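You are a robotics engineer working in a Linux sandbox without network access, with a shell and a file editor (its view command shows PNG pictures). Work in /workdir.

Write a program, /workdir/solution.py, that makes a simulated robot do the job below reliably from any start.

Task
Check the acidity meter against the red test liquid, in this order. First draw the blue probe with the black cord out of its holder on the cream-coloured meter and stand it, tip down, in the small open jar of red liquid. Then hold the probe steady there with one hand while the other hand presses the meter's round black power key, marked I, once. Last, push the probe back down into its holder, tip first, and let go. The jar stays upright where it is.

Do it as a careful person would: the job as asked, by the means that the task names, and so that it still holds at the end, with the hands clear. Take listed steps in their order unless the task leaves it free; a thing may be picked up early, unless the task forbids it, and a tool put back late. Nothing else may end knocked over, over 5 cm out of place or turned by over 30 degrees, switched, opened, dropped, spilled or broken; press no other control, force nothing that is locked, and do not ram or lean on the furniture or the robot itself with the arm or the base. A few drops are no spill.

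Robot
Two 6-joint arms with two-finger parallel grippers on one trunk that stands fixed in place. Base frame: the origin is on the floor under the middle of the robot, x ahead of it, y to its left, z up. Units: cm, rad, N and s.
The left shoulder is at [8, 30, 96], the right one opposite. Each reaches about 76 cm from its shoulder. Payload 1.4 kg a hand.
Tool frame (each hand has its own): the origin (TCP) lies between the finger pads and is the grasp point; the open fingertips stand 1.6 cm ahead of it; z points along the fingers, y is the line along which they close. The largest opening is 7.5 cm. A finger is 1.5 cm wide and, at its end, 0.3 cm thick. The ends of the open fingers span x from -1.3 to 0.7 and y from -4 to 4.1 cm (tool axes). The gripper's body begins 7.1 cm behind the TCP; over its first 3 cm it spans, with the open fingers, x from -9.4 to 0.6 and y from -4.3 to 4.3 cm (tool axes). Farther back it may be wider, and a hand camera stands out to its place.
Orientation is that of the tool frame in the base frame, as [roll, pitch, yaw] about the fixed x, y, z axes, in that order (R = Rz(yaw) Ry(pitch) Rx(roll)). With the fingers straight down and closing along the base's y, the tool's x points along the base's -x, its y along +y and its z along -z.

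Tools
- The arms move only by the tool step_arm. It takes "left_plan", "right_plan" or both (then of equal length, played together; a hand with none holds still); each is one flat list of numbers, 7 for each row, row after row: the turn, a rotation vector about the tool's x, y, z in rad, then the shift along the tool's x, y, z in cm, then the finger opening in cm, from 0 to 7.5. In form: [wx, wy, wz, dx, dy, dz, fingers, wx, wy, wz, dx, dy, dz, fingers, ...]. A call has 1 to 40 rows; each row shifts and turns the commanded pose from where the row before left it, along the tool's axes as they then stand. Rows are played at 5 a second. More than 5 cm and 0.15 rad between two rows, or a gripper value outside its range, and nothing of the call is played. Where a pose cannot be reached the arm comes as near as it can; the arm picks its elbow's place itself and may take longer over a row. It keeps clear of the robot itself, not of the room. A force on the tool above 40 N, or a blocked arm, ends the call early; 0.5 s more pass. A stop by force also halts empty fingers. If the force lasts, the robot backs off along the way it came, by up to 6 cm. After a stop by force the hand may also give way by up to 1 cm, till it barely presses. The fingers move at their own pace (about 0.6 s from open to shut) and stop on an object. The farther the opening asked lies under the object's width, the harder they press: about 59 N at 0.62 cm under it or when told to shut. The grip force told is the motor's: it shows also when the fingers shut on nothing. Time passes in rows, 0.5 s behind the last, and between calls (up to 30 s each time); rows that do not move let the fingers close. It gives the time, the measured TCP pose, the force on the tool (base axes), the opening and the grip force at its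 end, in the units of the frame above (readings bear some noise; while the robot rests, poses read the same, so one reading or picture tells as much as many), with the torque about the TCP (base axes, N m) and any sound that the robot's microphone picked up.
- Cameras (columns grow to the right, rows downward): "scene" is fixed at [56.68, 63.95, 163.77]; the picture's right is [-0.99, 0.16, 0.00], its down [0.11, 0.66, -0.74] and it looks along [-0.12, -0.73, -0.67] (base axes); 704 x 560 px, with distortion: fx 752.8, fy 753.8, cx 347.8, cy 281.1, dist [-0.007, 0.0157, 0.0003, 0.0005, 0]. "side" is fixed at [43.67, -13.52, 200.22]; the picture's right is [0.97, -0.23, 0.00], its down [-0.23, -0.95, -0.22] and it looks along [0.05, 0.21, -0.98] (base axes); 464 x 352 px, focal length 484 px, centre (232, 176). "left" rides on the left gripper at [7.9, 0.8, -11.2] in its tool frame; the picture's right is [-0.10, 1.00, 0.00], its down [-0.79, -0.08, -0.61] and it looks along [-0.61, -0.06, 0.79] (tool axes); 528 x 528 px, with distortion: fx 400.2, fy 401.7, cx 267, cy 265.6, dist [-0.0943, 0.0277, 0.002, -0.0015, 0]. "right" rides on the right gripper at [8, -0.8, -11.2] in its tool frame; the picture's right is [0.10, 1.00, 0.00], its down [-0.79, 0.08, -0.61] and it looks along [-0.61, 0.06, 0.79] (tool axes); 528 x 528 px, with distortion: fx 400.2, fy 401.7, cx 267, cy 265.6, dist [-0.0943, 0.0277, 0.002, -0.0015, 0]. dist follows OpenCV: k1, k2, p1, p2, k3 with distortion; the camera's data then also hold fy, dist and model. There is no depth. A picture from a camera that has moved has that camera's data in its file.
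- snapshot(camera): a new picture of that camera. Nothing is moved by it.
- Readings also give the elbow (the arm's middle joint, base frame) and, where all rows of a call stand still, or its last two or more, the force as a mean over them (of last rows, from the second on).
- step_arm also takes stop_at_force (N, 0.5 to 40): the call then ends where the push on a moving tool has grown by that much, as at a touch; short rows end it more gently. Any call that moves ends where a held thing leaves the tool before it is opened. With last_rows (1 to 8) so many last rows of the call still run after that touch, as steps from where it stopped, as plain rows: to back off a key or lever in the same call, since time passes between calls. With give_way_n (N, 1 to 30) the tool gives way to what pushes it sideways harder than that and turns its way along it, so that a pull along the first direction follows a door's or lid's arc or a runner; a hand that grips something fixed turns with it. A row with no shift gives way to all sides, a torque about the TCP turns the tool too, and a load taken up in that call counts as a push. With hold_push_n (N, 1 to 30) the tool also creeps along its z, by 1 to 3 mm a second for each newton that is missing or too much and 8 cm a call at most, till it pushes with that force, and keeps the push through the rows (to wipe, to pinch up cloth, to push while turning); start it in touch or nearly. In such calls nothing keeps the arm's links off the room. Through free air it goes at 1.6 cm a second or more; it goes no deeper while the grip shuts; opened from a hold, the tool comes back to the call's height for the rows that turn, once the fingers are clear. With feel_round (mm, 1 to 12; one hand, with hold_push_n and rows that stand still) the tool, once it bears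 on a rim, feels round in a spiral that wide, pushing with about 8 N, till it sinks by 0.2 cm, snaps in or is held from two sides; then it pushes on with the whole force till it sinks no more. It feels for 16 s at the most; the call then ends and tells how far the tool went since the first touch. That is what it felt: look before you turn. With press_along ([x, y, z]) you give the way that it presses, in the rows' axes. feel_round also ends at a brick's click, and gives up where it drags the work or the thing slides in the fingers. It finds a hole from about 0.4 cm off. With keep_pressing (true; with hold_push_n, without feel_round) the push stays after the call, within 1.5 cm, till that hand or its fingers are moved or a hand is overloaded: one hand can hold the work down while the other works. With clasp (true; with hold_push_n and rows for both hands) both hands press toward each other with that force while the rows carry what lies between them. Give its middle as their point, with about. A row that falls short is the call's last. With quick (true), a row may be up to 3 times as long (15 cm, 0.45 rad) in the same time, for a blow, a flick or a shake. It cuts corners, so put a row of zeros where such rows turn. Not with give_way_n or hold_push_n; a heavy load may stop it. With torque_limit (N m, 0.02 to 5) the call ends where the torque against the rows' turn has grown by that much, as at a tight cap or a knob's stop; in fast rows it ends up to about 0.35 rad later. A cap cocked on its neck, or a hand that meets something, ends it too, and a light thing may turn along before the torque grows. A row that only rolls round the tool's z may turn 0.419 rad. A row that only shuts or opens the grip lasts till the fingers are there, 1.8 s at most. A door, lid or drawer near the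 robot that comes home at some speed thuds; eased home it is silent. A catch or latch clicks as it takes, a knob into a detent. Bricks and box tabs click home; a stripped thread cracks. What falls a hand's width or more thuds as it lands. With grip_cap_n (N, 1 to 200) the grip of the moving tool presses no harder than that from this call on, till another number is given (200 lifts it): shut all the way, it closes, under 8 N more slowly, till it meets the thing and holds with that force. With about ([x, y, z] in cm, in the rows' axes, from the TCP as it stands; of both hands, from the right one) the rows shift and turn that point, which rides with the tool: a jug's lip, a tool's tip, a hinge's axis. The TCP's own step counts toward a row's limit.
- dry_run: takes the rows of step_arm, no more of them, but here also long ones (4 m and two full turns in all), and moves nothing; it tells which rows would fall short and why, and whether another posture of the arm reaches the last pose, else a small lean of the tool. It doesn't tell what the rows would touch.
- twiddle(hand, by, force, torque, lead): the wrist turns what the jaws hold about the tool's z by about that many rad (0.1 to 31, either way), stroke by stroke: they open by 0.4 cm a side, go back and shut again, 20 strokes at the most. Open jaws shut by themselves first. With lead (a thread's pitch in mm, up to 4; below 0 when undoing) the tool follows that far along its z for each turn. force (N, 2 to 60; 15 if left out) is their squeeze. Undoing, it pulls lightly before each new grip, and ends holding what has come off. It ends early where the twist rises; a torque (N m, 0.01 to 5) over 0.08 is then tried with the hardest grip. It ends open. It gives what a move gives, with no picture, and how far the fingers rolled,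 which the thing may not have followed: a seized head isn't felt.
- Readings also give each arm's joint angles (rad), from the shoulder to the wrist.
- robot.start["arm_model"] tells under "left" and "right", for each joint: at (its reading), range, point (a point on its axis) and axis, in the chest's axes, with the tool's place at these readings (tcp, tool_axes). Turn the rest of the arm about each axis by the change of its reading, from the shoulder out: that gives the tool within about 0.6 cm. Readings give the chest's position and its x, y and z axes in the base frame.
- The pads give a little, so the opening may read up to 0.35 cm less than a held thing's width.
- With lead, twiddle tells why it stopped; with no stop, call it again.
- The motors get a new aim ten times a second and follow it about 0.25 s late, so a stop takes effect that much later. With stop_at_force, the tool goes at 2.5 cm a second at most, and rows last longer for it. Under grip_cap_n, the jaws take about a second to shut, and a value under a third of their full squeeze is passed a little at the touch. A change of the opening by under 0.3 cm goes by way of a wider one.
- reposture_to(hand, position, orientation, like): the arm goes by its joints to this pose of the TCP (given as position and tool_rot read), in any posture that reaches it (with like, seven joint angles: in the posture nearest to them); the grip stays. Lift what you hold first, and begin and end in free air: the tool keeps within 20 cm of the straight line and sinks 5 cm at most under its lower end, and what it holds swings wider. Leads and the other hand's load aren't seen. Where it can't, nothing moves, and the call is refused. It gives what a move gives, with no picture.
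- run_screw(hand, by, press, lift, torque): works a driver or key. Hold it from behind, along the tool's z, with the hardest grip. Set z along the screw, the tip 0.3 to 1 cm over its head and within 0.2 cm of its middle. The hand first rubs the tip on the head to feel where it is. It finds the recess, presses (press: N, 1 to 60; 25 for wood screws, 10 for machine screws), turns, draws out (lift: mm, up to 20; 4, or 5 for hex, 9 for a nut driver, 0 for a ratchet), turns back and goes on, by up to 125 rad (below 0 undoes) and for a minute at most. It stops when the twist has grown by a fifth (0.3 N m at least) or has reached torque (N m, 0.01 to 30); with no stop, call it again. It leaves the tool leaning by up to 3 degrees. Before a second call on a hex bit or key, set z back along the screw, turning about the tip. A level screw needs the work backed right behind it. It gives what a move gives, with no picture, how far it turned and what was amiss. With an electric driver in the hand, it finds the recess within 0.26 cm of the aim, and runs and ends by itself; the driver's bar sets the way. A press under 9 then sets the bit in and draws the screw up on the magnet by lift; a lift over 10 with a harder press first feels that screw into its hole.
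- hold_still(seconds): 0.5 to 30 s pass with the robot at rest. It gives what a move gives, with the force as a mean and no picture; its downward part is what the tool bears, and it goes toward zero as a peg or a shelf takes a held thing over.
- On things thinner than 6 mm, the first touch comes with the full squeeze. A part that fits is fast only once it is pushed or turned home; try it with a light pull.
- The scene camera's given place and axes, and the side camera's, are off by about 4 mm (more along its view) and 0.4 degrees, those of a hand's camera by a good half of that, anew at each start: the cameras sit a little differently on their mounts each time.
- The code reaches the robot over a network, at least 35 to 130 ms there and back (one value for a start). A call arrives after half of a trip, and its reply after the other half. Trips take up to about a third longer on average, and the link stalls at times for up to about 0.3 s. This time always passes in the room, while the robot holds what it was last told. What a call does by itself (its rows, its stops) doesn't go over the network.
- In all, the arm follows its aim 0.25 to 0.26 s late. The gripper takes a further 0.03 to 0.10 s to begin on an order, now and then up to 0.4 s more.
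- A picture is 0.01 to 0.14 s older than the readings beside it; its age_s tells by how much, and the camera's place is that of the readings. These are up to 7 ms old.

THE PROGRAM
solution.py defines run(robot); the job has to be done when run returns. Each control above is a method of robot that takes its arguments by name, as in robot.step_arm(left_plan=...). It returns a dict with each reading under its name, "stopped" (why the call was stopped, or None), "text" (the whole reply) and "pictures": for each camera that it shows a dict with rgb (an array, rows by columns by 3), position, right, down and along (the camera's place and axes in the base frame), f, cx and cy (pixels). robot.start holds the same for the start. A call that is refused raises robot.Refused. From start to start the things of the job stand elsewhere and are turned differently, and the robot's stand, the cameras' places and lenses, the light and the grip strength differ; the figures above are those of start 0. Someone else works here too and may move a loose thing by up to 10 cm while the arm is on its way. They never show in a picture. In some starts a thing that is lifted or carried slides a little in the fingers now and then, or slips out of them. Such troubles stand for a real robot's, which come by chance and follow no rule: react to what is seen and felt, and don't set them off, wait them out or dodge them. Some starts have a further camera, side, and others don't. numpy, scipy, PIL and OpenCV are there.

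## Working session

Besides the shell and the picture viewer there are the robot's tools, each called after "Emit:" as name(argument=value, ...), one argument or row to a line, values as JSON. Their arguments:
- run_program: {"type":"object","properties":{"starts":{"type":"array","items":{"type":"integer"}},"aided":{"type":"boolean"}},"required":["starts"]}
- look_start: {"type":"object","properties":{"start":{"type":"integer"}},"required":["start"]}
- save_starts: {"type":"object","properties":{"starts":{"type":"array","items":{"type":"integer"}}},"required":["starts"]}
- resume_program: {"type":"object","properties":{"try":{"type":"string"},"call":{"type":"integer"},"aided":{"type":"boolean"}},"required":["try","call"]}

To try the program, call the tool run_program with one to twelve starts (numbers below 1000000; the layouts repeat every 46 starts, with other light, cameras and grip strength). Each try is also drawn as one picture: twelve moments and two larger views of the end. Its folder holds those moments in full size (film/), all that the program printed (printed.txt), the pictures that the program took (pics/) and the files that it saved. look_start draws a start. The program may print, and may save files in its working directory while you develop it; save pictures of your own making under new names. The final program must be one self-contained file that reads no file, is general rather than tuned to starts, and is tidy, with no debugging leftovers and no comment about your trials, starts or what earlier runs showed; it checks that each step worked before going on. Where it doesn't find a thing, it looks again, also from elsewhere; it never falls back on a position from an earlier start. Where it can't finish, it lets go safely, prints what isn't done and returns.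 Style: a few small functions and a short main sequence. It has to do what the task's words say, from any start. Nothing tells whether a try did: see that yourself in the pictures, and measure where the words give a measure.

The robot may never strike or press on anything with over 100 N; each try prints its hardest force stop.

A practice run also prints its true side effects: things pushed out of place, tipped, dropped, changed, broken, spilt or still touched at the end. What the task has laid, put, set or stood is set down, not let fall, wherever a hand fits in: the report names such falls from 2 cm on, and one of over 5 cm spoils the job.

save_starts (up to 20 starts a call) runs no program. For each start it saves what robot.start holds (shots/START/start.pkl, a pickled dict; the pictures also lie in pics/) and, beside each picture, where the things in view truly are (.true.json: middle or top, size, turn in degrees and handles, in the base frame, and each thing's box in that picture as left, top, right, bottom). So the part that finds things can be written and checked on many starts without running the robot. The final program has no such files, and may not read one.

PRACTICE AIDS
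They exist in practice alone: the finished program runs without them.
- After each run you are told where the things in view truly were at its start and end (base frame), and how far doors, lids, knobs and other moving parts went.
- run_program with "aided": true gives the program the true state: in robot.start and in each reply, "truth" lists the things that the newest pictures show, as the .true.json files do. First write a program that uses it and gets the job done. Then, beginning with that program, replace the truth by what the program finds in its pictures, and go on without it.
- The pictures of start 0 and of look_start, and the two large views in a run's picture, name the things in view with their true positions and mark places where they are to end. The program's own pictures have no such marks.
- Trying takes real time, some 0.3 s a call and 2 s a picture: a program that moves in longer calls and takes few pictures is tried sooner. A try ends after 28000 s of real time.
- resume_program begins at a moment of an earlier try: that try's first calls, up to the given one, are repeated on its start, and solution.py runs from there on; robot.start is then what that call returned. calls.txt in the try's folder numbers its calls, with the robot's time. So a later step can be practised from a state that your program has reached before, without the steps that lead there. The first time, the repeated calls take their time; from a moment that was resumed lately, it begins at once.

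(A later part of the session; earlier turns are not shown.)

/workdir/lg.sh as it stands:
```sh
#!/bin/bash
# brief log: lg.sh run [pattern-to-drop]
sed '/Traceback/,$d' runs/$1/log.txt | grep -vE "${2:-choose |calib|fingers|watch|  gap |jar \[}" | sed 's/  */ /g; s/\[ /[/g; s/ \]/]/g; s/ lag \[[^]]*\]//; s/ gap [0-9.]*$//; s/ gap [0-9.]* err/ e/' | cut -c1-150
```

```bash
cd /workdir; ls runs | tail -12; wc -l runs/031_start187/log.txt; cat runs/031_start187/log.txt | grep -v -E "watch|  gap |jar \[|fingers|calib|choose [lr]" | cut -c1-200 | awk '$1>190' | head -150
```

```text
030_start211
030_start217
030_start218
030_start219
031_start143
031_start187
031_start211
031_start219
031_start220
031_start221
031_start233
031_start235
728 runs/031_start187/log.txt
191   381        TEXT stops so far: 1, the hardest at 40 N
191   381           steer l [3, 4] [-0.3   0.27  9.08] [-24. -23.   0.] lag [-0.2  0.4  0.1 -1.6 -0.1 -0.1] gap 1.43
192   383        TEXT stops so far: 1, the hardest at 40 N
192   383           steer l [3, 4] [-0.26  0.25  9.99] [-24. -25.   0.] lag [-0.1  0.9 -0.2 -1.1 -0.  -0.1] gap 1.43
195   383        meter? 0.5 False [0.53]
195   383        probe [-1.52  0.7  17.34] tip [-0.18  0.27  9.97] tilt 10.7 [0.42 0.96 0.83] TRUE [-1.6  0.7 17.4] tilt 11
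195   383        held [ 0.47  0.2  12.2 ] pitch -14 gap 1.43
196   386      TEXT stops so far: 1, the hardest at 40 N
196   386         steer l [1] [-0.26  0.24  9.75] [-24. -25.   0.] lag [-0.2  1.   0.1 -0.7 -0.3  0. ] gap 1.43
197   387      TEXT stops so far: 1, the hardest at 40 N
197   387         steer l [1] [-0.24  0.16  8.41] [-24. -24.   0.] lag [-0.1  0.6 -0.3 -0.4 -0.1 -0. ] gap 1.43
198   389      TEXT stops so far: 1, the hardest at 40 N
198   389         steer l [1] [-0.23  0.11  9.12] [-24. -25.   0.] lag [-0.1  1.5  0.1 -0.4 -0.1 -0. ] gap 1.43
201   389      meter? 0.5 False [0.55]
201   389      probe [-1.5   0.54 16.58] tip [-0.2   0.11  9.21] tilt 10.5 [0.46 0.98 0.85] TRUE [-1.5  0.6 16.6] tilt 11
201   389      held [ 0.53  0.23 12.05] pitch -14 gap 1.43
202   391      TEXT stops so far: 1, the hardest at 40 N
202   391         steer l [1] [-0.27  0.18  8.32] [-24. -24.   0.] lag [-0.1  0.5  0.1 -0.9 -0.2  0. ] gap 1.43
203   393      TEXT stops so far: 1, the hardest at 40 N
203   393         steer l [1] [-0.27  0.24  9.2 ] [-24. -24.   0.] lag [-0.2  0.2 -0.1 -0.7 -0.3 -0.1] gap 1.43
204   395      TEXT stops so far: 1, the hardest at 40 N
204   395         steer l [1] [-0.28  0.25  9.47] [-24. -24.   0.] lag [-0.2 -0.1  0.1 -0.9 -0.3 -0.1] gap 1.43
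205   396      TEXT stops so far: 1, the hardest at 40 N
205   396         steer l [1] [-0.34  0.25  9.62] [-24. -24.   0.] lag [-0.1 -0.1 -0.2 -0.9 -0.3 -0.1] gap 1.43
206   398      TEXT stops so far: 1, the hardest at 40 N
206   398         steer l [1] [-0.39  0.21 11.78] [-24. -26.   0.] lag [-0.1  0.9  0.1 -0.6 -0.2 -0. ] gap 1.43
207   399      TEXT stops so far: 1, the hardest at 40 N
207   399         steer l [1] [-0.36  0.2  11.31] [-24. -26.   0.] lag [-0.1  1.1  0.1 -0.5 -0.3  0. ] gap 1.43
208   401      TEXT stops so far: 1, the hardest at 40 N
208   401         steer l [1] [-0.31  0.16 11.15] [-24. -26.   0.] lag [-0.1  1.5  0.1 -0.5 -0.3  0. ] gap 1.43
209   403      TEXT stops so far: 1, the hardest at 40 N
209   403         steer l [1] [-0.34  0.21 10.16] [-24. -25.   0.] lag [-0.1  1.5 -0.1 -0.6 -0.3 -0. ] gap 1.43
209   403      line_up left
210   409        TEXT stops so far: 1, the hardest at 40 N
210   409          follow r [-54.67 -38.78  25.73] [-16.  56.  -1.] lag [0.5 0.1 0.  0.1 0.4 0.5] gap 7.5 err [-0.36  0.09 -0.05]
211   414        TEXT stops so far: 1, the hardest at 40 N
211   414          follow l [-1.41  0.78 13.05] [-24. -22.  -1.] lag [-0.3  1.2 -0.4 -0.2 -0.6  0. ] gap 1.43 err [-0.11  0.09  0.6 ]
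212   421          TEXT stops so far: 1, the hardest at 40 N
212   421            follow r [-19.57  -7.18  14.81] [10. 40. -0.] lag [-0.3  1.4 -1.7  0.2  0.2 -0.1] gap 7.5 err [-0.33  0.32  0.12]
215   421        probe [-2.28  1.08 20.06] tip [-1.28  0.65 12.64] tilt 8.3 [0.42 0.98 0.9 ] TRUE [-2.3  1.1 20.1] tilt 8
215   421        held [ 0.51  0.3  12.26] pitch -14 gap 1.43
216   424        TEXT stops so far: 1, the hardest at 40 N
216   424          follow l [-0.88  0.5  11.73] [-23. -24.  -2.] lag [-0.2  1.6 -0.4 -0.5 -0.4  0.4] gap 1.43 err [-0.23  0.14  1.28]
217   426        TEXT stops so far: 1, the hardest at 40 N
217   426           steer l [1] [-0.76  0.5  11.06] [-23. -23.  -1.] lag [-0.2  1.5 -0.4 -0.1 -0.5  0.2] gap 1.43
218   428        TEXT stops so far: 1, the hardest at 40 N
218   428           steer l [1] [-0.77  0.5   9.43] [-23. -22.  -1.] lag [-0.2  1.  -0.5 -0.5 -0.4  0.2] gap 1.43
219   429        TEXT stops so far: 1, the hardest at 40 N
219   429           steer l [3, 4] [-0.42  0.34 11.39] [-23. -25.  -1.] lag [-0.2  1.3 -0.4 -0.7 -0.3  0.2] gap 1.43
220   430        TEXT stops so far: 1, the hardest at 40 N
220   430           steer l [3, 4] [-0.33  0.26 11.65] [-23. -27.  -1.] lag [-0.1  1.1 -0.4 -0.8 -0.1  0. ] gap 1.43
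221   432        TEXT stops so far: 1, the hardest at 40 N
221   432           steer l [3, 4] [-0.21  0.22 11.76] [-23. -27.  -1.] lag [-0.2  0.8 -0.4 -0.9 -0.   0. ] gap 1.43
224   432        probe [-1.68  0.98 19.18] tip [-0.12  0.29 11.88] tilt 13.2 [0.4  0.96 0.81] TRUE [-1.7  1.  19.2] tilt 13
224   432        held [ 0.53  0.21 12.18] pitch -14 gap 1.43
225   436        TEXT stops so far: 1, the hardest at 40 N
225   436          follow l [-1.33  0.63 11.01] [-24. -21.  -1.] lag [ 0.2  0.3 -0.4 -0.6  0.1 -0.2] gap 1.43 err [-0.15 -0.    0.67]
226   438        TEXT stops so far: 1, the hardest at 40 N
226   438           steer l [1] [-1.29  0.62 10.76] [-24. -21.  -1.] lag [ 0.2  0.6 -0.4 -0.3  0.1 -0.2] gap 1.43
227   439        TEXT stops so far: 1, the hardest at 40 N
227   439           steer l [1] [-1.3   0.58 10.23] [-24. -21.  -1.] lag [ 0.2  1.1 -1.2  0.2  0.1 -0.1] gap 1.43
228   441        TEXT stops so far: 1, the hardest at 40 N
228   441           steer l [1] [-1.31  0.62 10.74] [-24. -21.  -1.] lag [ 0.2  1.6 -0.5 -0.3  0.1 -0.1] gap 1.43
229   442        TEXT stops so far: 1, the hardest at 40 N
229   442           steer l [1] [-1.27  0.65 10.21] [-24. -21.  -1.] lag [ 0.1  2.  -0.9 -0.1  0.1 -0.1] gap 1.43
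230   444        TEXT stops so far: 1, the hardest at 40 N
230   444           steer l [1] [-1.24  0.65  9.35] [-24. -20.  -1.] lag [ 0.1  2.  -1.3  0.2  0.2 -0.1] gap 1.43
231   446        TEXT stops so far: 1, the hardest at 40 N
231   446           steer l [3, 4] [-0.59  0.37 11.66] [-25. -25.  -1.] lag [ 0.1  1.5 -0.4 -0.3  0.  -0.1] gap 1.43
232   447        TEXT stops so far: 1, the hardest at 40 N
232   447           steer l [3, 4] [-0.42  0.29 12.34] [-25. -27.  -1.] lag [ 0.1  1.4 -0.5 -1.  -0.  -0.1] gap 1.43
233   448        TEXT stops so far: 1, the hardest at 40 N
233   448           steer l [3, 4] [-0.25  0.22 13.12] [-25. -29.  -1.] lag [ 0.1  1.2 -0.4 -0.7  0.1 -0.2] gap 1.43
236   448        probe [-1.98  0.62 20.48] tip [-0.27 -0.19 13.23] tilt 14.6 [0.38 0.98 0.79] TRUE [-2.1  0.6 20.6] tilt 15
236   448        held [ 0.4   0.53 12.14] pitch -15 gap 1.43
237   453        TEXT stops so far: 1, the hardest at 40 N
237   453          follow l [-1.27  0.77 11.53] [-21. -21.  -1.] lag [-0.2  0.4 -0.4  0.4 -0.1  0.1] gap 1.43 err [-0.19  0.17  1.22]
238   454        TEXT stops so far: 1, the hardest at 40 N
238   454           steer l [1] [-1.31  0.86 10.46] [-22. -20.  -1.] lag [-0.2  0.4 -0.4 -0.3 -0.1 -0.1] gap 1.43
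239   456        TEXT stops so far: 1, the hardest at 40 N
239   456           steer l [1] [-1.29  0.86 11.03] [-21. -21.  -1.] lag [-0.2  1.2 -0.4 -0.  -0.1 -0. ] gap 1.43
240   457        TEXT stops so far: 1, the hardest at 40 N
240   457           steer l [1] [-1.3   0.82 10.52] [-22. -20.  -1.] lag [-0.2  1.5 -0.4 -0.4 -0.1 -0. ] gap 1.43
241   459        TEXT stops so far: 1, the hardest at 40 N
241   459           steer l [1] [-1.18  0.81  9.28] [-22. -19.  -1.] lag [-0.2  1.  -0.4 -0.2 -0.3 -0. ] gap 1.43
242   461        TEXT stops so far: 1, the hardest at 40 N
242   461           steer l [3, 4] [-0.8   0.57 10.69] [-22. -23.  -1.] lag [-0.3  0.9 -0.4 -1.9 -0.2  0. ] gap 1.43
243   462        TEXT stops so far: 1, the hardest at 40 N
243   462           steer l [3, 4] [-0.49  0.24 12.42] [-22. -27.  -1.] lag [-0.2  1.  -0.9 -1.3 -0.3  0. ] gap 1.43
244   464        TEXT stops so far: 1, the hardest at 40 N
244   464           steer l [3, 4] [-0.36  0.21 12.59] [-22. -28.  -1.] lag [-0.2  1.  -1.4 -1.6 -0.3 -0. ] gap 1.43
245   465        TEXT stops so far: 1, the hardest at 40 N
245   465           steer l [3, 4] [-0.14  0.16 13.52] [-22. -30.  -1.] lag [-0.2  0.4 -0.4 -1.3 -0.4 -0.1] gap 1.43
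246   467        TEXT stops so far: 2, the hardest at 40 N
246   467        TEXT stopped in row 4 (left hand): the force on the tool passed its limit at 40 N (the readings are from after the stop); the commanded pose is now the measured one
246   467        TROUBLE steer the left arm was stopped: stopped in row 4 (left hand): the force on the tool passed its limit at 40 N (the readings are from after the stop); the commanded pose is now 
247   467    TEXT stops so far: 3, the hardest at 40 N
247   467    TEXT stopped in row 1 (left hand): the force on the tool passed its limit at 40 N (the readings are from after the stop); the commanded pose is now the measured one
247   467    TROUBLE steer the left arm was stopped: stopped in row 1 (left hand): the force on the tool passed its limit at 40 N (the readings are from after the stop); the commanded pose is now the 
247   467  put_back
248   471      TEXT stops so far: 3, the hardest at 40 N
248   471        follow r [-43.88   0.28  17.59] [43. 48.  0.] lag [-0.4  0.4 -0.  -0.2 -0.2 -0.5] gap 7.5 err [-0.67 -0.06  0.19]
248   471    lift_out left
249   477      TEXT stops so far: 3, the hardest at 40 N
249   477        follow l [-1.14  0.71 10.1 ] [-22. -21.  -1.] lag [ 0.1  0.5  0.  -0.6  0.1 -0.1] gap 1.43 err [-0.11  0.16  0.92]
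252   477      probe [-1.45  1.39 16.85] tip [-0.68  1.1   9.4 ] tilt 6.3 [0.44 0.46 0.88] TRUE [-1.8  1.2 17.4] tilt 6
252   477      held [ 0.38  0.13 12.87] pitch -14 gap 1.43
252   477    stand_in_holder left
252   477      line_up left
253   483        TEXT stops so far: 3, the hardest at 40 N
253   483          follow r [-54.6  -38.78  26.18] [-16.  56.  -1.] lag [ 0.8 -0.4  0.7 -0.4  0.7  1. ] gap 7.5 err [-0.29 -0.02  0.5 ]
254   490        TEXT stops so far: 3, the hardest at 40 N
254   490          follow l [-0.8   0.49 14.21] [-23. -27.  -2.] lag [-0.2  1.8  0.  -0.8  0.2  0.3] gap 1.43 err [-0.33  0.2   1.48]
255   496          TEXT stops so far: 3, the hardest at 40 N
255   496            follow r [-19.57  -8.63  15.66] [12. 40. -1.] lag [-0.2  1.6 -1.2 -0.2  0.2  0.1] gap 7.5 err [-0.35  0.21  0.5 ]
258   496        probe [-2.39  1.1  21.97] tip [-0.97  0.43 14.64] tilt 12.1 [0.4  0.96 0.85] TRUE [-2.5  1.1 22.1] tilt 12
258   496        held [ 0.46  0.19 12.23] pitch -15 gap 1.43
259   500        TEXT stops so far: 3, the hardest at 40 N
259   500          follow l [-1.37  0.66 11.41] [-24. -22.  -1.] lag [-0.2  1.7  0.  -0.7 -0.3  0.3] gap 1.43 err [-0.23  0.07  1.07]
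260   502        TEXT stops so far: 3, the hardest at 40 N
260   502           steer l [1] [-1.36  0.64 10.8 ] [-23. -21.  -1.] lag [-0.1  1.8 -0.  -0.7 -0.2  0.3] gap 1.43
261   503        TEXT stops so far: 3, the hardest at 40 N
261   503           steer l [1] [-1.34  0.65  9.26] [-23. -20.  -1.] lag [-0.2  1.4 -0.2 -1.  -0.3  0.3] gap 1.43
262   505        TEXT stops so far: 3, the hardest at 40 N
262   505           steer l [3, 4] [-0.67  0.44 11.23] [-23. -25.  -1.] lag [-0.1  1.3 -0.8 -0.8 -0.1  0.1] gap 1.43
263   506        TEXT stops so far: 3, the hardest at 40 N
263   506           steer l [3, 4] [-0.4   0.35 12.84] [-23. -28.  -1.] lag [-0.1  1.5 -0.9 -0.9 -0.1 -0. ] gap 1.43
264   508        TEXT stops so far: 3, the hardest at 40 N
264   508           steer l [3, 4] [-0.36  0.31 14.47] [-23. -31.  -1.] lag [-0.2  2.1 -0.8 -1.  -0.2  0.1] gap 1.43
265   509        TEXT stops so far: 3, the hardest at 40 N
265   509           steer l [3, 4] [-0.25  0.27 15.27] [-23. -33.  -1.] lag [-0.1  1.9 -0.5 -1.1 -0.  -0. ] gap 1.43
268   509        probe [-2.23  1.05 22.62] tip [-0.14  0.12 15.48] tilt 17.8 [0.44 0.96 0.79] TRUE [-2.3  1.1 22.7] tilt 18
268   509        held [ 0.36  0.24 12.08] pitch -15 gap 1.43
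268   509        TROUBLE choose the left arm has no room there 
268   509  clear_hands
269   512    TEXT stops so far: 3, the hardest at 40 N
269   512    stand_in_jar left
269   512      line_up left
270   518        TEXT stops so far: 3, the hardest at 40 N
270   518          follow r [-54.66 -38.84  25.92] [-16.  56.  -1.] lag [ 0.8 -0.3  0.8 -0.2  0.4  1. ] gap 7.5 err [-0.36 -0.04  0.19]
271   527        TEXT stops so far: 3, the hardest at 40 N
272   531        TEXT stops so far: 3, the hardest at 40 N
272   531          follow l [-35.27   8.09  12.76] [ -5. -10.  -4.] lag [ 0.3  1.1  0.3 -0.4 -0.1 -0.8] gap 1.43 err [-0.55  0.21  1.02]
273   536          TEXT stops so far: 3, the hardest at 40 N
273   536            follow r [-44.16  -5.68  18.76] [56. 43.  0.] lag [ 0.   1.1  0.4 -1.5  0.3 -0.1] gap 7.5 err [-0.57 -0.09  0.12]
276   536        probe [-33.89   8.44  19.81] tip [-34.65   8.15  12.35] tilt 6.2 [0.48 1.   0.69] TRUE [-33.8   8.8  19.8] tilt 6
276   536        held [-0.3   0.13 12.4 ] pitch -15 gap 1.43
277   538        TEXT stops so far: 3, the hardest at 40 N
277   538           steer l [1] [-34.8    8.16  12.28] [ -5. -10.  -4.] lag [ 0.3  2.   0.1 -0.3 -0.  -0.7] gap 1.45
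278   540        TEXT stops so far: 3, the hardest at 40 N
```

```bash
cd /workdir; ./lg.sh 031_start187 "watch|jar \[|fingers|stops so far|calib" | awk '$1<191' | grep -v "steer" | cut -c1-140 | head -130
```

```text
 0 0 survey
 3 6 follow l [-54.43 41.78 25.07] [17. 57. -0.] e [-0.18 -0.22 0.07]
 4 12 follow r [-54.53 -37.85 25.16] [-18. 57. -0.] e [-0.28 0.15 0.16]
 4 12 choose l [-0.27 -0.21 8.65 -0.02 0.] cost 1.8 gap 5.4 spare 1.7
 5 19 follow l [-15.58 6.88 13.15] [-45. 33. -0.] e [0.09 0.03 0.38]
 7 19 choose l [0.33 -0.29 4.73 -0.1 0.01] cost 1.8 gap 5.0 spare 1.4
 8 24 follow l [-18.44 -6.37 10.5] [-16. 30. -1.] e [-0.01 0.07 -0.01]
 11 33 follow l [-55.07 41.59 24.47] [18. 62. 2.] e [-0.1 -0.08 0.09]
 11 33 choose r [-0.25 -0.21 0.77 -0.05 0.04] cost 0.8 gap 5.9 spare 1.5
 12 40 follow r [-13.29 -7.86 10.88] [-2. 36. -1.] e [0.01 -0.07 0.19]
 14 40 choose r [0.18 -0.07 8.49 0.05 0.03] cost 1.4 gap 5.2 spare 1.7
 15 44 follow r [-18.03 -15.19 14.85] [30. 44. 2.] e [0.03 0.04 -0.7]
 17 44 meter? 0.5 False [0.38]
 18 50 follow r [-54.68 -37.83 25.15] [-16. 57. -1.] e [-0.21 0.02 -0.1]
 18 50 measure
 18 50 fetch
 18 50 choose_carrier
 18 50 choose l [0.02 -0.72 -0.45 0.9 -0.22] cost 53.3 gap 0.5 spare 0.0
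 18 50 choose r [-0.07 0.7 -0.39 0.44 0.06] cost 31.2 gap 0.6 spare 0.1
 18 50 take right
 18 50 choose l [-0.21 -0.29 3.81 0.05 0.07] cost 1.8 gap 5.5 spare 1.6
 19 58 follow l [-13.46 6.92 13.81] [-35. 32. 1.] e [0.12 -0.04 0.79]
 21 58 probe [-0.06 -0.01 8.4] tip [-0.01 -0.08 0.9] tilt 0.7 [0.35 0.42] TRUE [0. 0. 8.5] tilt 0
 22 61 gap r 4.46
 22 61 choose r [-0.02 0. -0.04] cost 20.8 gap 0.6 spare 0.2
 24 72 follow r [-6.12 -2.24 12.82] [20. -12. -0.] e [-0.04 -0.11 0.36]
 27 72 probe [-0.04 0.01 8.34] tip [-0.1 -0.04 0.84] tilt 0.6 [0.27 0.38 0.44] TRUE [0. 0. 8.5] tilt 0
 27 72 probe [-34.46 7.53 7.87] tip [-33.52 7.52 0.43] tilt 7.3 [0. 0. 0.17] TRUE [0. 0. 8.5] tilt 0
 27 72 choose r [-0.03 0. 0.05] cost 22.9 gap 0.8 spare 0.1
 29 84 follow r [-0.53 -0.21 13.63] [20. -11. -0.] e [-0.07 -0.09 0.28]
 30 87 gap r 1.43
 30 87 lift_out right
 30 87 choose r [-0. 1. 0.17] cost 14.7 gap 0.4 spare 0.8
 31 95 follow r [-0.26 -0.15 8.] [20. -19. 0.] e [0.26 0.04 -1.32]
 36 99 probe [-1. -0.59 17.57] tip [0.12 -0.25 10.16] tilt 9.0 [0.5 0.96 0.] TRUE [-1.3 -0.4 17.6] tilt 9
 36 99 held [-0.86 0.05 12.65] pitch -12
 36 99 stand_in_jar right
 36 99 line_up right
 37 106 follow l [-55.04 41.57 24.32] [19. 62. 3.] e [-0.09 -0.07 0.03]
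 37 106 choose r [-0.42 0.05] cost 0.6 gap 3.2 spare 5.6
 39 116 follow r [-34.59 7.26 11.32] [19. -11. 3.] e [0.09 -0.02 -0.66]
 39 116 choose l [-0.15 -0.06 4.86 0.01 0.04] cost 0.5 gap 5.1 spare 10.2
 40 122 follow l [-47.66 18.52 18.09] [-40. 45. 0.] e [-0.17 -0.04 0.14]
 43 122 probe [-34.68 7.25 19.06] tip [-34.72 7.47 11.56] tilt 1.7 [0.52 0.94 0.6] TRUE [-34.6 7.5 19.2] tilt 2
 43 122 held [-0.59 -0.19 12.4] pitch -11
 43 122 choose r [-0.46 0.06] cost 0.8 gap 3.1 spare 6.1
 52 132 probe [-34.2 7.52 17.38] tip [-34.33 7.67 9.88] tilt 1.5 [0.58 0.94 0.67] TRUE [-34.1 7.7 17.4] tilt 2
 52 132 held [-0.59 -0.17 12.33] pitch -11
 52 132 choose r [-0.47 0.06] cost 0.8 gap 3.1 spare 6.3
 57 136 probe [-34.05 7.74 16.48] tip [-34.3 7.83 8.99] tilt 2.1 [0.52 0.92 0.69] TRUE [-34. 7.9 16.5] tilt 2
 57 136 held [-0.62 -0.16 12.34] pitch -11
 57 136 choose r [-0.48 0.06] cost 0.9 gap 3.1 spare 6.2
 57 136 choose r [-0.48 0.06] cost 0.9 gap 3.1 spare 6.2
 57 136 settle_in_jar right
 58 144 follow r [-34.51 7.37 0.68] [16. -7. -0.] e [-0.06 -0.15 -0.23]
 62 146 probe [-33.82 7.52 7.81] tip [-34.31 7.26 0.34] tilt 4.3 [0.54 0.52 0.33] TRUE [-33.8 7.7 7.9] tilt 4
 62 146 held [-0.64 -0.05 12.37] pitch -11
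 62 146 let_go right
 63 149 gap r 4.53
 63 149 choose r [-0.12] cost 0.0 gap 3.5 spare 5.2
 64 153 follow r [-40.91 5.4 12.66] [16. -6. -0.] e [-0.02 -0.14 -0.11]
 67 153 probe [-33.88 7.56 7.73] tip [-34.32 7.36 0.24] tilt 3.7 [0.46 0.56 0.56] TRUE [-33.8 7.7 7.9] tilt 4
 67 153 hold_in_jar left
 67 153 take left
 68 156 gap r 7.5
 68 156 choose r [0.32 0.01 -0.59 -0.01 0.04] cost 0.3 gap 9.1 spare 9.2
 70 167 follow r [-40.24 -2.05 16.7] [61. 48. 0.] e [-0.03 -0.13 -0.02]
 72 167 TROUBLE find_jar the jar is not to be seen [0.22 0.]
 72 167 probe [-33.6 7.7 7.96] tip [-33.98 7.94 0.48] tilt 3.5 [0.58 0.] TRUE [-33.8 7.7 7.9] tilt 4
 73 170 gap l 4.51
 73 170 choose l [-0.08 -0.02 0.] cost 0.0 gap 3.4 spare 9.1
 74 175 follow l [-37.95 11.02 14.] [-37. 11. -0.] e [0.08 -0.05 -0.23]
 77 175 probe [-33.67 7.55 7.85] tip [-34.32 7.36 0.38] tilt 5.1 [0.38 0.6 0.] TRUE [-33.8 7.7 7.9] tilt 4
 77 175 choose l [-0.01 -0.02 0.01] cost 0.1 gap 3.3 spare 8.2
 78 181 follow l [-33.29 7.72 12.77] [-34. 11. -4.] e [-0.05 0.03 -0.16]
 79 184 gap l 1.45
 79 184 choose l [-0.17 -0.] cost 0.1 gap 3.4 spare 9.8
 80 189 follow l [-34.45 7.26 1.48] [-43. 8. -0.] e [-0.1 -0.04 -0.22]
 80 189 settle_in_jar left
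 81 191 follow l [-34.56 7.29 0.46] [-43. 8. -0.] e [-0.15 -0.02 -0.44]
 85 192 probe [-34.27 7.24 7.82] tip [-34.53 7.47 0.33] tilt 2.6 [0.35 0.56 0.] TRUE [-34.5 7.1 7.9] tilt 2
 85 192 held [-0.17 -0.03 12.51] pitch 6
 85 192 press_key right
 86 196 gap r 2.23
 86 196 hover right
 86 196 choose r [-0.21 -0.02 -0.06] cost 39.3 gap 0.8 spare 0.4
 87 202 follow r [-5.01 -6.8 11.36] [7. 20. 11.] e [0.07 -0.07 0.52]
 89 202 ink 0.0 key 0
 89 202 press right
 89 202 choose r [-0.18 -0.02 -0.1] cost 47.9 gap 0.8 spare 0.1
 90 205 follow r [-5. -6.74 6.55] [8. 24. 10.] e [-0.09 -0.06 0.37]
 93 210 ink 1.3 key 0
 95 211 ink 1.2 key 0
 97 212 ink 1.2 key 0
 99 214 ink 1.1 key 0
101 215 ink 1.1 key 0
103 216 ink 1.1 key 0
105 218 ink 1.0 key 1
107 219 ink 1.0 key 2
109 220 ink 1.0 key 3
111 221 ink 1.0 key 5
112 223 TEXT heard: click
113 223 ink 1.0 key 6
115 224 ink 4.4 key 8
117 229 hover right
117 229 choose r [-0.18 -0.02 -0.07] cost 47.6 gap 0.8 spare 0.0
118 233 follow r [-5.1 -6.76 10.86] [9. 21. 10.] e [-0.07 -0.03 -0.05]
120 233 METER [-0.03 0.13 0.] 1.1
120 233 ink 5.0 key 0
121 240 put_back
122 242 gap r 7.5
122 242 choose r [0.08 0.04 1.8 0.02 0.02] cost 5.1 gap 5.0 spare 9.3
123 249 follow r [-43.81 -1.26 18.53] [50. 50. 1.] e [-0.16 -0.09 0.1]
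123 249 let_go left
124 251 gap l 4.44
124 251 choose l [0.] cost 0.0 gap 3.8 spare 7.0
125 256 follow l [-39.34 11.84 14.] [-43. 8. -0.] e [0.02 -0.12 0.15]
128 256 TROUBLE find_jar the jar is not to be seen [0. 0.08 0.]
128 256 probe [-34.45 6.22 7.69] tip [-33.56 9.09 0.81] tilt 23.6 [0.08 0.5 0.48] TRUE [-32.8 7.6 7.6] tilt 20
128 256 fetch
128 256 choose_carrier
128 256 choose l [0.02 -0.61 -0.45 0.69 -0.36] cost 42.5 gap 0.6 spare 0.0
128 256 choose r [-0.01 0.64 -0.43 0.76 0.41] cost 46.5 gap 0.6 spare 0.0
128 256 hold_in_jar left
128 256 take left
128 256 choose r [0.33 -0.05 1.94 -0.05 0.02] cost 0.3 gap 8.2 spare 10.7
129 260 follow r [-40.19 -3.15 17.44] [59. 44. -1.] e [-0.07 -0.11 0.21]
131 260 probe [-32.79 7.46 7.74] tip [-35.31 8.14 0.71] tilt 20.3 [0.62 0.] TRUE [-32.8 7.6 7.6] tilt 20
132 263 gap l 4.44
132 263 choose l [-0.02 0. 0.06] cost 0.0 gap 3.4 spare 7.1
```

```bash
cd /workdir; ./lg.sh 031_start187 "watch|jar \[|fingers|stops so far" | awk '$1>=132 && $1<192' | cut -c1-170 | head -90; grep -E "calib (left)" runs/031_start187/log.txt | cut -c1-150 | head -20
```

```text
132 263 gap l 4.44
132 263 choose l [-0.02 0. 0.06] cost 0.0 gap 3.4 spare 7.1
133 265 follow l [-36.53 10.68 13.29] [-33. 5. -7.] e [0.06 -0.01 -0.14]
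136 265 probe [-32.8 7.41 7.69] tip [-35.43 7.94 0.68] tilt 21.0 [0.46 0.62 0.] TRUE [-32.8 7.6 7.6] tilt 20
136 265 choose l [-0. -0. -0.05] cost 0.1 gap 3.3 spare 7.1
137 271 follow l [-31.66 7.41 12.43] [-33. 5. -8.] e [-0.07 -0.01 -0.08]
138 273 gap l 1.45
138 273 choose l [0.23 0.1] cost 1.5 gap 2.6 spare 3.8
140 286 follow l [-34.84 7.53 1.28] [-20. -8. 0.] e [-0.03 -0.08 -0.45]
140 286 settle_in_jar left
141 288 follow l [-34.84 7.63 0.47] [-20. -7. 0.] e [0.01 -0.01 -0.47]
142 290 steer l [1] [-34.76 7.58 0.34] [-20. -7. 0.]
145 290 probe [-33.89 7.39 8.05] tip [-34.69 7.82 0.6] tilt 6.9 [0.25 0.58 0.] TRUE [-33.9 7.5 7.9] tilt 6
145 290 held [-0.48 -0.07 12.16] pitch -14
145 290 lift_out left
146 297 follow l [-34.77 7.68 8.89] [-20. -7. 1.] e [-0.02 -0.01 -0.52]
147 299 steer l [1] [-34.87 7.8 10.06] [-20. -8. 0.]
150 299 probe [-34.29 7.57 17.42] tip [-35.16 7.83 9.98] tilt 6.9 [0.46 0.96 0.31] TRUE [-34.2 7.8 17.2] tilt 6
150 299 held [-0.35 -0.04 12.27] pitch -15
150 299 stand_in_holder left
150 299 line_up left
151 305 follow r [-54.56 -38.54 26.14] [-17. 56. -1.] e [-0.11 -0.08 0.41]
151 305 choose l [0. -0.65 -0.55] cost 37.8 gap 0.4 spare -0.2
153 318 follow l [-0.75 0.17 12.38] [-24. -22. 1.] e [-0.01 -0.26 -0.29]
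153 318 choose r [0.03 -0.18 6.83 -0.06 0.14] cost 1.5 gap 5.9 spare 1.5
154 324 follow r [-18.12 -10.88 15.06] [16. 44. -1.] e [-0.04 -0.18 0.22]
157 324 meter? 0.5 False [0.59]
157 324 calib right [0.99] before [-0.26 0.18 -0.24] [1. 0.9 -1.7 -0.1 0.1 -0.8] [-0.62 -0.79 0.17]
157 324 probe [-2.12 0.61 19.72] tip [-1.3 0.18 12.28] tilt 7.1 [0.44 0.96 0.75] TRUE [-2.5 0.5 19.7] tilt 9
157 324 held [0.14 0.14 12.26] pitch -15
157 324 choose l [0. 0.63 0.52] cost 83.3 gap 0.3 spare -0.7
157 324 choose l [-0. 0.64 0.39] cost 83.2 gap 0.3 spare -0.7
158 327 follow l [-1.14 0.36 10.15] [-25. -21. 1.] e [-0.01 -0.27 -0.19]
159 329 steer l [1] [-1.06 0.38 9.65] [-24. -21. 1.]
160 330 steer l [3, 4] [-0.57 0.27 10.88] [-24. -24. 1.]
161 332 steer l [3, 4] [-0.3 0.27 11.04] [-24. -26. 1.]
162 333 steer l [3, 4] [-0.23 0.33 12.92] [-24. -28. 1.]
163 335 steer l [3, 4] [-0.19 0.23 12.24] [-24. -27. 1.]
166 335 meter? 0.5 False [0.58]
166 335 calib right [0.98] before [-0.03 0.02 -0.03] [1. 0.9 -1.7 -0.2 0.1 -0.8] [-0.62 -0.78 0.17]
166 335 probe [-1.66 0.87 19.63] tip [-0.16 0.28 12.31] tilt 12.4 [0.44 0.96 0.73] TRUE [-1.9 0.8 19.7] tilt 14
166 335 held [0.3 0.26 12.16] pitch -15
166 335 choose l [0. -0.61 0.57] cost 101.5 gap 0.2 spare -0.9
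166 335 choose l [-0. -0.6 0.51] cost 101.4 gap 0.2 spare -0.9
167 339 follow l [-1.47 0.61 10.26] [-24. -20. 1.] e [-0.09 -0.14 -0.03]
168 340 steer l [1] [-1.42 0.59 10.38] [-24. -20. 1.]
169 342 steer l [1] [-1.33 0.54 10.09] [-24. -20. 1.]
170 344 TEXT stopped in row 5 (left hand): the force on the tool passed its limit at 40 N (the readings are from after the stop); the commanded pose i
170 344 TROUBLE steer the left arm was stopped: stopped in row 5 (left hand): the force on the tool passed its limit at 40 N (the readings are from af
170 344 clear_hands
171 345 gap l 1.45
171 345 stand_in_jar left
171 345 line_up left
171 345 lift_out left
172 347 follow l [-1.49 0.59 9.23] [-24. -19. 1.] e [-0.02 0.05 -0.1]
173 349 steer l [1] [-1.63 0.64 10.39] [-24. -19. 1.]
176 349 meter? 0.5 False [0.57]
176 349 calib right [0.97] before [-0.02 -0.06 -0.03] [0.9 0.9 -1.7 -0.2 -0.1 -0.9] [-0.66 -0.7 0.18]
176 349 probe [-1.62 0.9 17.75] tip [-1.07 0.68 10.27] tilt 4.5 [0.46 0.9 0.73] TRUE [-2. 0.7 17.7] tilt 5
176 349 held [-0.03 0.06 12.35] pitch -15
177 355 TEXT right hand out of reach, approached as far as the arm can: row 24 (row 24: joint 4 at its end (1 is at the shoulder); short by 0.6 cm and
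177 355 TROUBLE follow the right arm was stopped: out of reach 
177 355 stand_in_holder left
177 355 line_up left
177 355 choose l [0. -0.75 -0.68] cost 51.5 gap 0.4 spare -0.2
178 360 follow l [-0.74 0.72 13.58] [-24. -25. 0.] e [-0.15 0.3 0.89]
178 360 choose r [0.08 -0.19 6.61 -0.02 0.15] cost 1.6 gap 6.2 spare 1.7
179 366 follow r [-17.99 -10.89 14.75] [22. 42. -0.] e [-0.19 0.31 0.33]
182 366 meter? 0.5 False [0.53]
182 366 calib right [0.99] before [-0.01 0.15 -0.07] [1. 1. -2. 0. 0.1 -0.8] [-0.65 -0.82 0.16]
182 366 probe [-2.1 1.25 21.1] tip [-0.81 0.83 13.72] tilt 10.4 [0.44 0.98 0.85] TRUE [-2.2 1.3 21.1] tilt 11
182 366 held [0.31 0.18 12.16] pitch -14
182 366 choose l [-0. 0.69 -0.72] cost 90.1 gap 0.3 spare -0.7
183 369 steer l [1] [-0.75 0.77 12.72] [-24. -24. 0.]
184 370 steer l [1] [-0.79 0.72 12.4] [-24. -24. 0.]
185 372 steer l [1] [-0.72 0.59 11.91] [-24. -24. 0.]
186 374 steer l [1] [-0.73 0.6 11.09] [-24. -23. 0.]
187 375 steer l [1] [-0.63 0.57 10.64] [-24. -23. 0.]
188 377 steer l [1] [-0.64 0.53 9.92] [-24. -22. 0.]
189 378 steer l [1] [-0.66 0.49 9.41] [-24. -22. 0.]
190 380 steer l [3, 4] [-0.38 0.3 9.91] [-24. -24. 0.]
191 381 steer l [3, 4] [-0.3 0.27 9.08] [-24. -23. 0.]
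  7    19    calib left [0.87] before [ 0.25 -1.12  3.27] [-0.1  0.3  0.8  3.  -1.9  1.2] [ 0.63 -0.19  0.19]
 10    24    calib left [0.85] before [ 0.12  0.08 -0.02] [-0.2  0.5  0.5  3.1 -1.8  1.3] [ 0.52 -0.21  0.25]
 21    58        calib left [0.89] before [-0.07 -0.05 -0.01] [-0.2  0.5  0.6  2.9 -1.9  1.2] [ 0.52 -0.15  0.21]
 27    72        calib left [0.87] before [ 0.03  0.   -0.01] [-0.1  0.4  0.6  3.  -1.9  1.2] [ 0.51 -0.19  0.21]
 36    99        calib left [0.89] before [0.05 0.08 0.01] [-0.2  0.3  0.7  3.1 -1.9  1.2] [ 0.59 -0.19  0.21]
 43   122        calib left [0.82] before [-0.12  0.04 -0.39] [-0.2  0.6  0.6  2.6 -1.9  1.3] [ 0.37 -0.1   0.17]
 52   132        calib left [0.78] before [-0.15  0.15  0.06] [-0.2  0.4  1.5  1.8 -1.9  1.5] [ 0.42 -0.12  0.26]
 57   136        calib left [0.82] before [-0.11  0.05  0.01] [-0.2  0.3  1.8  1.5 -1.8  1.4] [ 0.42 -0.11  0.27]
 62   146        calib left [0.78] before [-0.09  0.05 -0.01] [-0.2  0.3  1.8  1.4 -1.8  1.4] [ 0.4  -0.12  0.28]
 67   153      calib left [0.8] before [-0.08  0.07  0.01] [-0.2  0.3  2.   1.3 -1.9  1.5] [ 0.41 -0.13  0.28]
 77   175        calib left [0.71] before [-0.54  0.51  0.08] [-0.2  1.1 -1.1  4.2 -1.5  1.1] [ 0.79 -0.01 -0.02]
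```

```bash
cd /workdir; ./lg.sh 031_start211 "watch|jar \[|fingers|stops so far|calib|steer|follow|meter\?|held|  gap" | cut -c1-130 | awk '{k=$3" "$4; if (!($3=="choose" && last==k)) print; last=k}' | head -150
```

```text
 0 0 survey
 4 12 choose l [-0.24 -0.25 6.95 -0.06 -0.] cost 1.8 gap 4.7 spare 2.0
 11 33 choose r [-0.25 -0.2 1.96 -0.07 0.04] cost 0.8 gap 6.3 spare 2.0
 18 50 measure
 18 50 fetch
 18 50 choose_carrier
 18 50 TROUBLE choose the left arm has no room there 
 18 50 choose r [-0.05 0.63 -0.39 0.37 -0.06] cost 24.4 gap 0.8 spare 0.4
 18 50 take right
 18 50 choose l [-0.27 -0.26 7.75 0.02 0.05] cost 2.0 gap 6.7 spare 1.5
 21 58 probe [-0.05 0.03 8.49] tip [-0.04 0.03 0.99] tilt 0.1 [0.42 0.46] TRUE [0. 0. 8.5] tilt 0
 21 58 probe [-34.01 15.5 7.81] tip [-34.95 14.42 0.45] tilt 11.0 [0. 0.15] TRUE [0. 0. 8.5] tilt 0
 22 61 choose r [-0.05 0. 0.02] cost 17.0 gap 0.6 spare 0.4
 27 72 probe [-0.02 0. 8.42] tip [-0.07 0.02 0.92] tilt 0.4 [0.29 0.38 0.46] TRUE [0. 0. 8.5] tilt 0
 27 72 probe [-33.72 14.98 7.75] tip [-35.65 15.28 0.51] tilt 15.1 [0. 0. 0.17] TRUE [0. 0. 8.5] tilt 0
 27 72 choose r [-0.05 0. -0.01] cost 18.0 gap 0.6 spare 0.3
 30 87 lift_out right
 30 87 choose r [0. -0.95 -0.16] cost 11.8 gap 0.4 spare 1.0
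 36 98 probe [-0.98 -0.58 17.77] tip [-0.01 -0.35 10.33] tilt 7.6 [0.44 0.96 0.] TRUE [-1.3 -0.4 17.8] tilt 8
 36 98 stand_in_jar right
 36 98 line_up right
 37 106 choose r [-0.54 0.07] cost 1.1 gap 3.0 spare 7.2
 38 114 choose l [-0.19 -0.09 5.27 0.03 0.02] cost 0.6 gap 4.9 spare 9.4
 42 119 probe [-34.38 15.18 18.32] tip [-34.77 15.44 10.83] tilt 3.5 [0.5 0.83 0.9] TRUE [-34.3 15.2 18.6] tilt 3
 42 119 choose r [-0.53 0.07] cost 1.1 gap 3.0 spare 7.6
 52 132 probe [-33.83 14.43 17.93] tip [-34.08 15.29 10.49] tilt 6.8 [0.48 0.81 0.85] TRUE [-33.8 14.3 18.3] tilt 6
 52 132 choose r [-0.52 0.07] cost 1.1 gap 3.0 spare 7.8
 60 143 probe [-33.51 15.89 16.85] tip [-34.08 15.75 9.37] tilt 4.5 [0.48 0.79 0.94] TRUE [-33.5 15.8 17.2] tilt 4
 60 143 choose r [-0.54 0.08] cost 1.2 gap 3.0 spare 7.7
 60 143 settle_in_jar right
 65 152 probe [-33.68 15.15 8.47] tip [-34.5 14.97 1.02] tilt 6.4 [0.38 0.56 0.38] TRUE [-33.7 15.1 8.] tilt 4
 65 152 let_go right
 66 155 choose r [0.07] cost 0.0 gap 3.5 spare 5.6
 70 160 probe [-32.92 15.78 7.57] tip [-35.1 14.56 0.5] tilt 19.5 [0.33 0.44 0.5] TRUE [-32.7 15.8 7.7] tilt 20
 70 160 hold_in_jar left
 70 160 take left
 71 163 choose r [0.3 0.03 0.55 -0. 0.03] cost 0.2 gap 10.1 spare 6.5
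 75 173 probe [-32.25 15.42 7.95] tip [-34.15 15.11 0.7] tilt 14.8 [0.65 0.] TRUE [-32.7 15.8 7.7] tilt 20
 76 177 choose l [0. 0. 0.] cost 0.0 gap 3.5 spare 11.4
 80 181 probe [-32.26 15.69 8.05] tip [-34.55 14.53 1.] tilt 20.0 [0.56 0.6 0.] TRUE [-32.7 15.8 7.7] tilt 20
 80 181 choose l [0. 0. 0.] cost 0.0 gap 3.5 spare 12.0
 84 201 settle_in_jar left
 91 208 probe [-32.86 14.83 7.92] tip [-32.98 15.02 0.43] tilt 1.8 [0.46 0.6 0.] TRUE [-33.3 14.7 7.9] tilt 1
 91 208 press_key right
 92 213 hover right
 92 213 choose r [-0.21 -0.01 -0.07] cost 34.5 gap 0.8 spare 0.6
 95 218 ink 0.0 key 0
 95 218 press right
 95 218 choose r [-0.2 -0.02 -0.07] cost 49.6 gap 0.8 spare 0.0
101 230 ink 1.5 key 0
103 231 ink 1.5 key 0
105 233 ink 1.5 key 0
107 234 ink 1.5 key 0
109 236 ink 1.5 key 0
111 237 ink 1.4 key 0
113 238 ink 1.3 key 1
115 240 ink 1.3 key 2
117 241 ink 1.2 key 3
119 243 ink 1.2 key 5
120 244 TEXT heard: click
121 244 ink 5.5 key 6
123 250 hover right
123 250 choose r [-0.18 -0.02 -0.1] cost 49.6 gap 0.8 spare 0.0
126 255 ink 5.1 key 0
127 262 put_back
128 264 choose r [0.36 0.01 1.35 0.04 0.02] cost 9.7 gap 5.4 spare 5.3
129 270 let_go left
130 272 choose l [-0.1] cost 0.0 gap 3.5 spare 7.2
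134 278 probe [-33.35 15.18 8.07] tip [-33.48 15.19 0.57] tilt 1.0 [0.5 0.67 0.] TRUE [-33.2 14.7 7.9] tilt 0
134 278 fetch
134 278 choose_carrier
134 278 TROUBLE choose the left arm has no room there 
134 278 choose r [-0. 0.59 -0.45 1. -0.33] cost 60.8 gap 0.5 spare 0.0
134 278 hold_in_jar right
134 278 take right
135 282 choose l [-0.32 0.01 0.81 0.02 0.06] cost 0.3 gap 7.1 spare 8.2
138 288 TROUBLE find_jar the jar is not to be seen [0.19 0.]
138 288 probe [-33.33 15.23 7.98] tip [-33.54 15.29 0.48] tilt 1.6 [0.62 0.] TRUE [-33.2 14.7 7.9] tilt 0
139 291 choose r [-0.32 -0. -0.] cost 8.0 gap 0.8 spare 2.1
144 302 probe [-33.1 15.46 7.77] tip [-33.3 15.42 0.27] tilt 1.6 [0.44 0.62 0.46] TRUE [-33.2 14.7 7.9] tilt 0
144 302 choose r [-0.15 -0. 0.01] cost 9.7 gap 0.5 spare 2.3
147 320 settle_in_jar right
155 328 probe [-33.32 16.12 7.95] tip [-34.13 15.21 0.55] tilt 9.3 [0.29 0.56 0.] TRUE [-33.5 15.9 7.9] tilt 9
155 328 lift_out right
160 337 probe [-32.94 16.03 17.14] tip [-33.63 15.01 9.74] tilt 9.4 [0.46 0.98 0.04] TRUE [-33.4 16. 16.9] tilt 9
160 337 stand_in_holder right
160 337 line_up right
161 342 choose r [0. 0.63 0.31] cost 17.0 gap 0.4 spare 0.4
162 351 choose l [-0.17 -0.23 8.56 0.03 0.05] cost 1.8 gap 5.3 spare 1.5
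166 358 probe [-1.4 -0.05 20.09] tip [-0.52 0.48 12.66] tilt 7.8 [0.5 0.94 0.] TRUE [-1.6 0.1 20.1] tilt 8
166 358 choose r [-0.01 -0.35 0.37] cost 45.3 gap 0.3 spare -0.3
172 366 probe [-0.63 -0.26 17.15] tip [-0.19 -0.01 9.67] tilt 3.9 [0.5 0.94 0.] TRUE [-0.7 -0.2 17.2] tilt 5
172 366 choose r [0. -0.39 0.46] cost 35.9 gap 0.4 spare -0.2
177 370 probe [-0.64 -0.26 17.22] tip [-0.18 -0. 9.74] tilt 4.0 [0.5 0.98 0.] TRUE [-0.7 -0.3 17.2] tilt 5
180 376 line_up right
181 383 choose r [0.01 0.3 0.5] cost 54.4 gap 0.3 spare -0.4
182 388 choose l [-0.3 -0.32 6.29 0.06 0.02] cost 2.5 gap 5.7 spare 2.1
186 395 probe [-1.32 -0.19 19.91] tip [-0.68 0.14 12.44] tilt 5.5 [0.46 0.98 0.] TRUE [-1.4 -0.1 19.9] tilt 6
186 395 choose r [0. 0.32 -0.41] cost 61.2 gap 0.3 spare -0.5
196 408 probe [-0.53 -0.36 16.15] tip [-0.12 -0.12 8.67] tilt 3.6 [0.5 0.98 0.] TRUE [-0.6 -0.3 16.2] tilt 4
196 408 choose r [-0. -0.42 0.46] cost 39.1 gap 0.4 spare -0.2
205 419 probe [-0.03 -0.47 15.64] tip [0.71 -0.24 8.18] tilt 5.9 [0.46 0.9 0.] TRUE [-0.2 -0.3 15.6] tilt 6
210 429 line_up right
211 436 choose r [0.01 0.22 -0.65] cost 82.0 gap 0.3 spare -0.7
212 442 choose l [0.06 -0.25 12. 0.15 0.03] cost 4.9 gap 4.8 spare 5.3
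216 448 probe [-1.47 -0.22 20.15] tip [-1.03 0.06 12.67] tilt 4.0 [0.5 0.96 0.] TRUE [-1.5 -0.2 20.1] tilt 6
216 448 choose r [-0.01 0.16 0.41] cost 86.2 gap 0.2 spare -0.7
226 460 probe [-0.61 -0.44 18.15] tip [0.06 -0.14 10.69] tilt 5.6 [0.5 0.96 0.] TRUE [-0.7 -0.5 18.2] tilt 7
226 460 choose r [-0.02 0.28 0.39] cost 62.0 gap 0.3 spare -0.5
235 471 probe [-0.53 -0.3 16.02] tip [-0.13 -0.13 8.53] tilt 3.3 [0.48 0.96 0.] TRUE [-0.5 -0.3 16.] tilt 4
235 471 choose r [-0.01 -0.3 0.35] cost 65.9 gap 0.3 spare -0.5
243 481 probe [-0.04 -0.11 15.7] tip [0.74 0.15 8.25] tilt 6.3 [0.46 0.92 0.] TRUE [0. -0.1 15.6] tilt 7
253 500 TROUBLE stand_in_holder the probe does not go into its holder 
253 500 clear_hands
254 502 stand_in_jar right
254 502 line_up right
255 508 choose r [-0.66 0.12] cost 2.4 gap 2.7 spare 7.0
257 519 choose l [-0.35 -0.08 5.27 0.05 0.02] cost 0.8 gap 4.9 spare 8.5
261 523 probe [-33.85 14.75 18.01] tip [-34.49 14.87 10.54] tilt 5.0 [0.52 0.92 0.67] TRUE [-33.8 14.6 17.7] tilt 4
261 523 choose r [-0.63 0.11] cost 2.0 gap 2.8 spare 7.2
270 534 probe [-33.46 14.35 18.27] tip [-33.88 15.14 10.82] tilt 6.8 [0.5 0.98 0.67] TRUE [-33.5 14.2 18.] tilt 6
270 534 choose r [-0.62 0.11] cost 2.1 gap 2.7 spare 7.4
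278 546 probe [-33.15 15.59 16.44] tip [-34.11 15.39 9.01] tilt 7.5 [0.48 0.94 0.67] TRUE [-33.1 15.4 16.2] tilt 6
278 546 choose r [-0.64 0.11] cost 2.2 gap 2.7 spare 7.2
278 546 settle_in_jar right
286 560 probe [-33.33 15.5 8.34] tip [-33.8 15.29 0.86] tilt 3.9 [0.27 0.54 0.46] TRUE [-33.1 15.3 7.9] tilt 4
286 560 let_go right
287 563 choose r [-0.3] cost 0.1 gap 3.4 spare 5.4
291 567 probe [-33.28 15.48 8.21] tip [-33.94 15.48 0.74] tilt 5.1 [0.44 0.58 0.48] TRUE [-33.1 15.3 7.9] tilt 4
295 586 probe [-33.34 15.32 8.15] tip [-32.21 17.47 1.06] tilt 18.9 [0.92] TRUE [-33.1 15.3 7.9] tilt 4
295 586 put_back
295 586 fetch
295 586 choose_carrier
295 586 TROUBLE choose the left arm has no room there 
295 586 choose r [-0.02 0.62 -0.45 0.97 -0.2] cost 58.5 gap 0.6 spare 0.0
295 586 take right
295 586 choose l [-0.34 0.01 1.79 -0.02 0.03] cost 0.3 gap 12.4 spare 7.9
298 591 probe [-33.24 15.4 8.17] tip [-33.8 15.31 0.69] tilt 4.4 [0.58 0.48] TRUE [-33.1 15.3 7.9] tilt 4
299 594 choose r [-0.49 0. 0.01] cost 3.0 gap 1.9 spare 4.3
304 607 probe [-33.45 15.62 7.56] tip [-33.65 15.13 0.07] tilt 4.0 [0.21 0.46 0.52] TRUE [-33.1 15.3 7.9] tilt 4
304 607 choose r [-0.38 -0. -0.05] cost 8.0 gap 1.0 spare 3.3
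306 616 let_go right
307 619 choose r [0.24] cost 0.3 gap 3.1 spare 3.8
311 624 probe [-33.23 16.29 7.62] tip [-34.81 14.27 0.57] tilt 20.0 [0.4 0.5 0.56] TRUE [-33. 16.2 7.6] tilt 20
311 624 choose r [0. 0. 0.] cost 0.2 gap 3.1 spare 13.5
315 629 TROUBLE find_jar the jar is not to be seen [0. 0.22 0.]
315 629 probe [-32.89 16.11 7.87] tip [-34.42 14.07 0.81] tilt 19.8 [0.48 0.58 0.] TRUE [-33. 16.2 7.6] tilt 20
315 629 choose r [0.02 0. 0.03] cost 0.0 gap 3.4 spare 13.4
317 638 lift_out right
323 647 probe [-32.86 16.37 17.32] tip [-34.47 14.39 10.27] tilt 19.8 [0.54 0.96 0.1] TRUE [-32.9 16.3 17.] tilt 20
```

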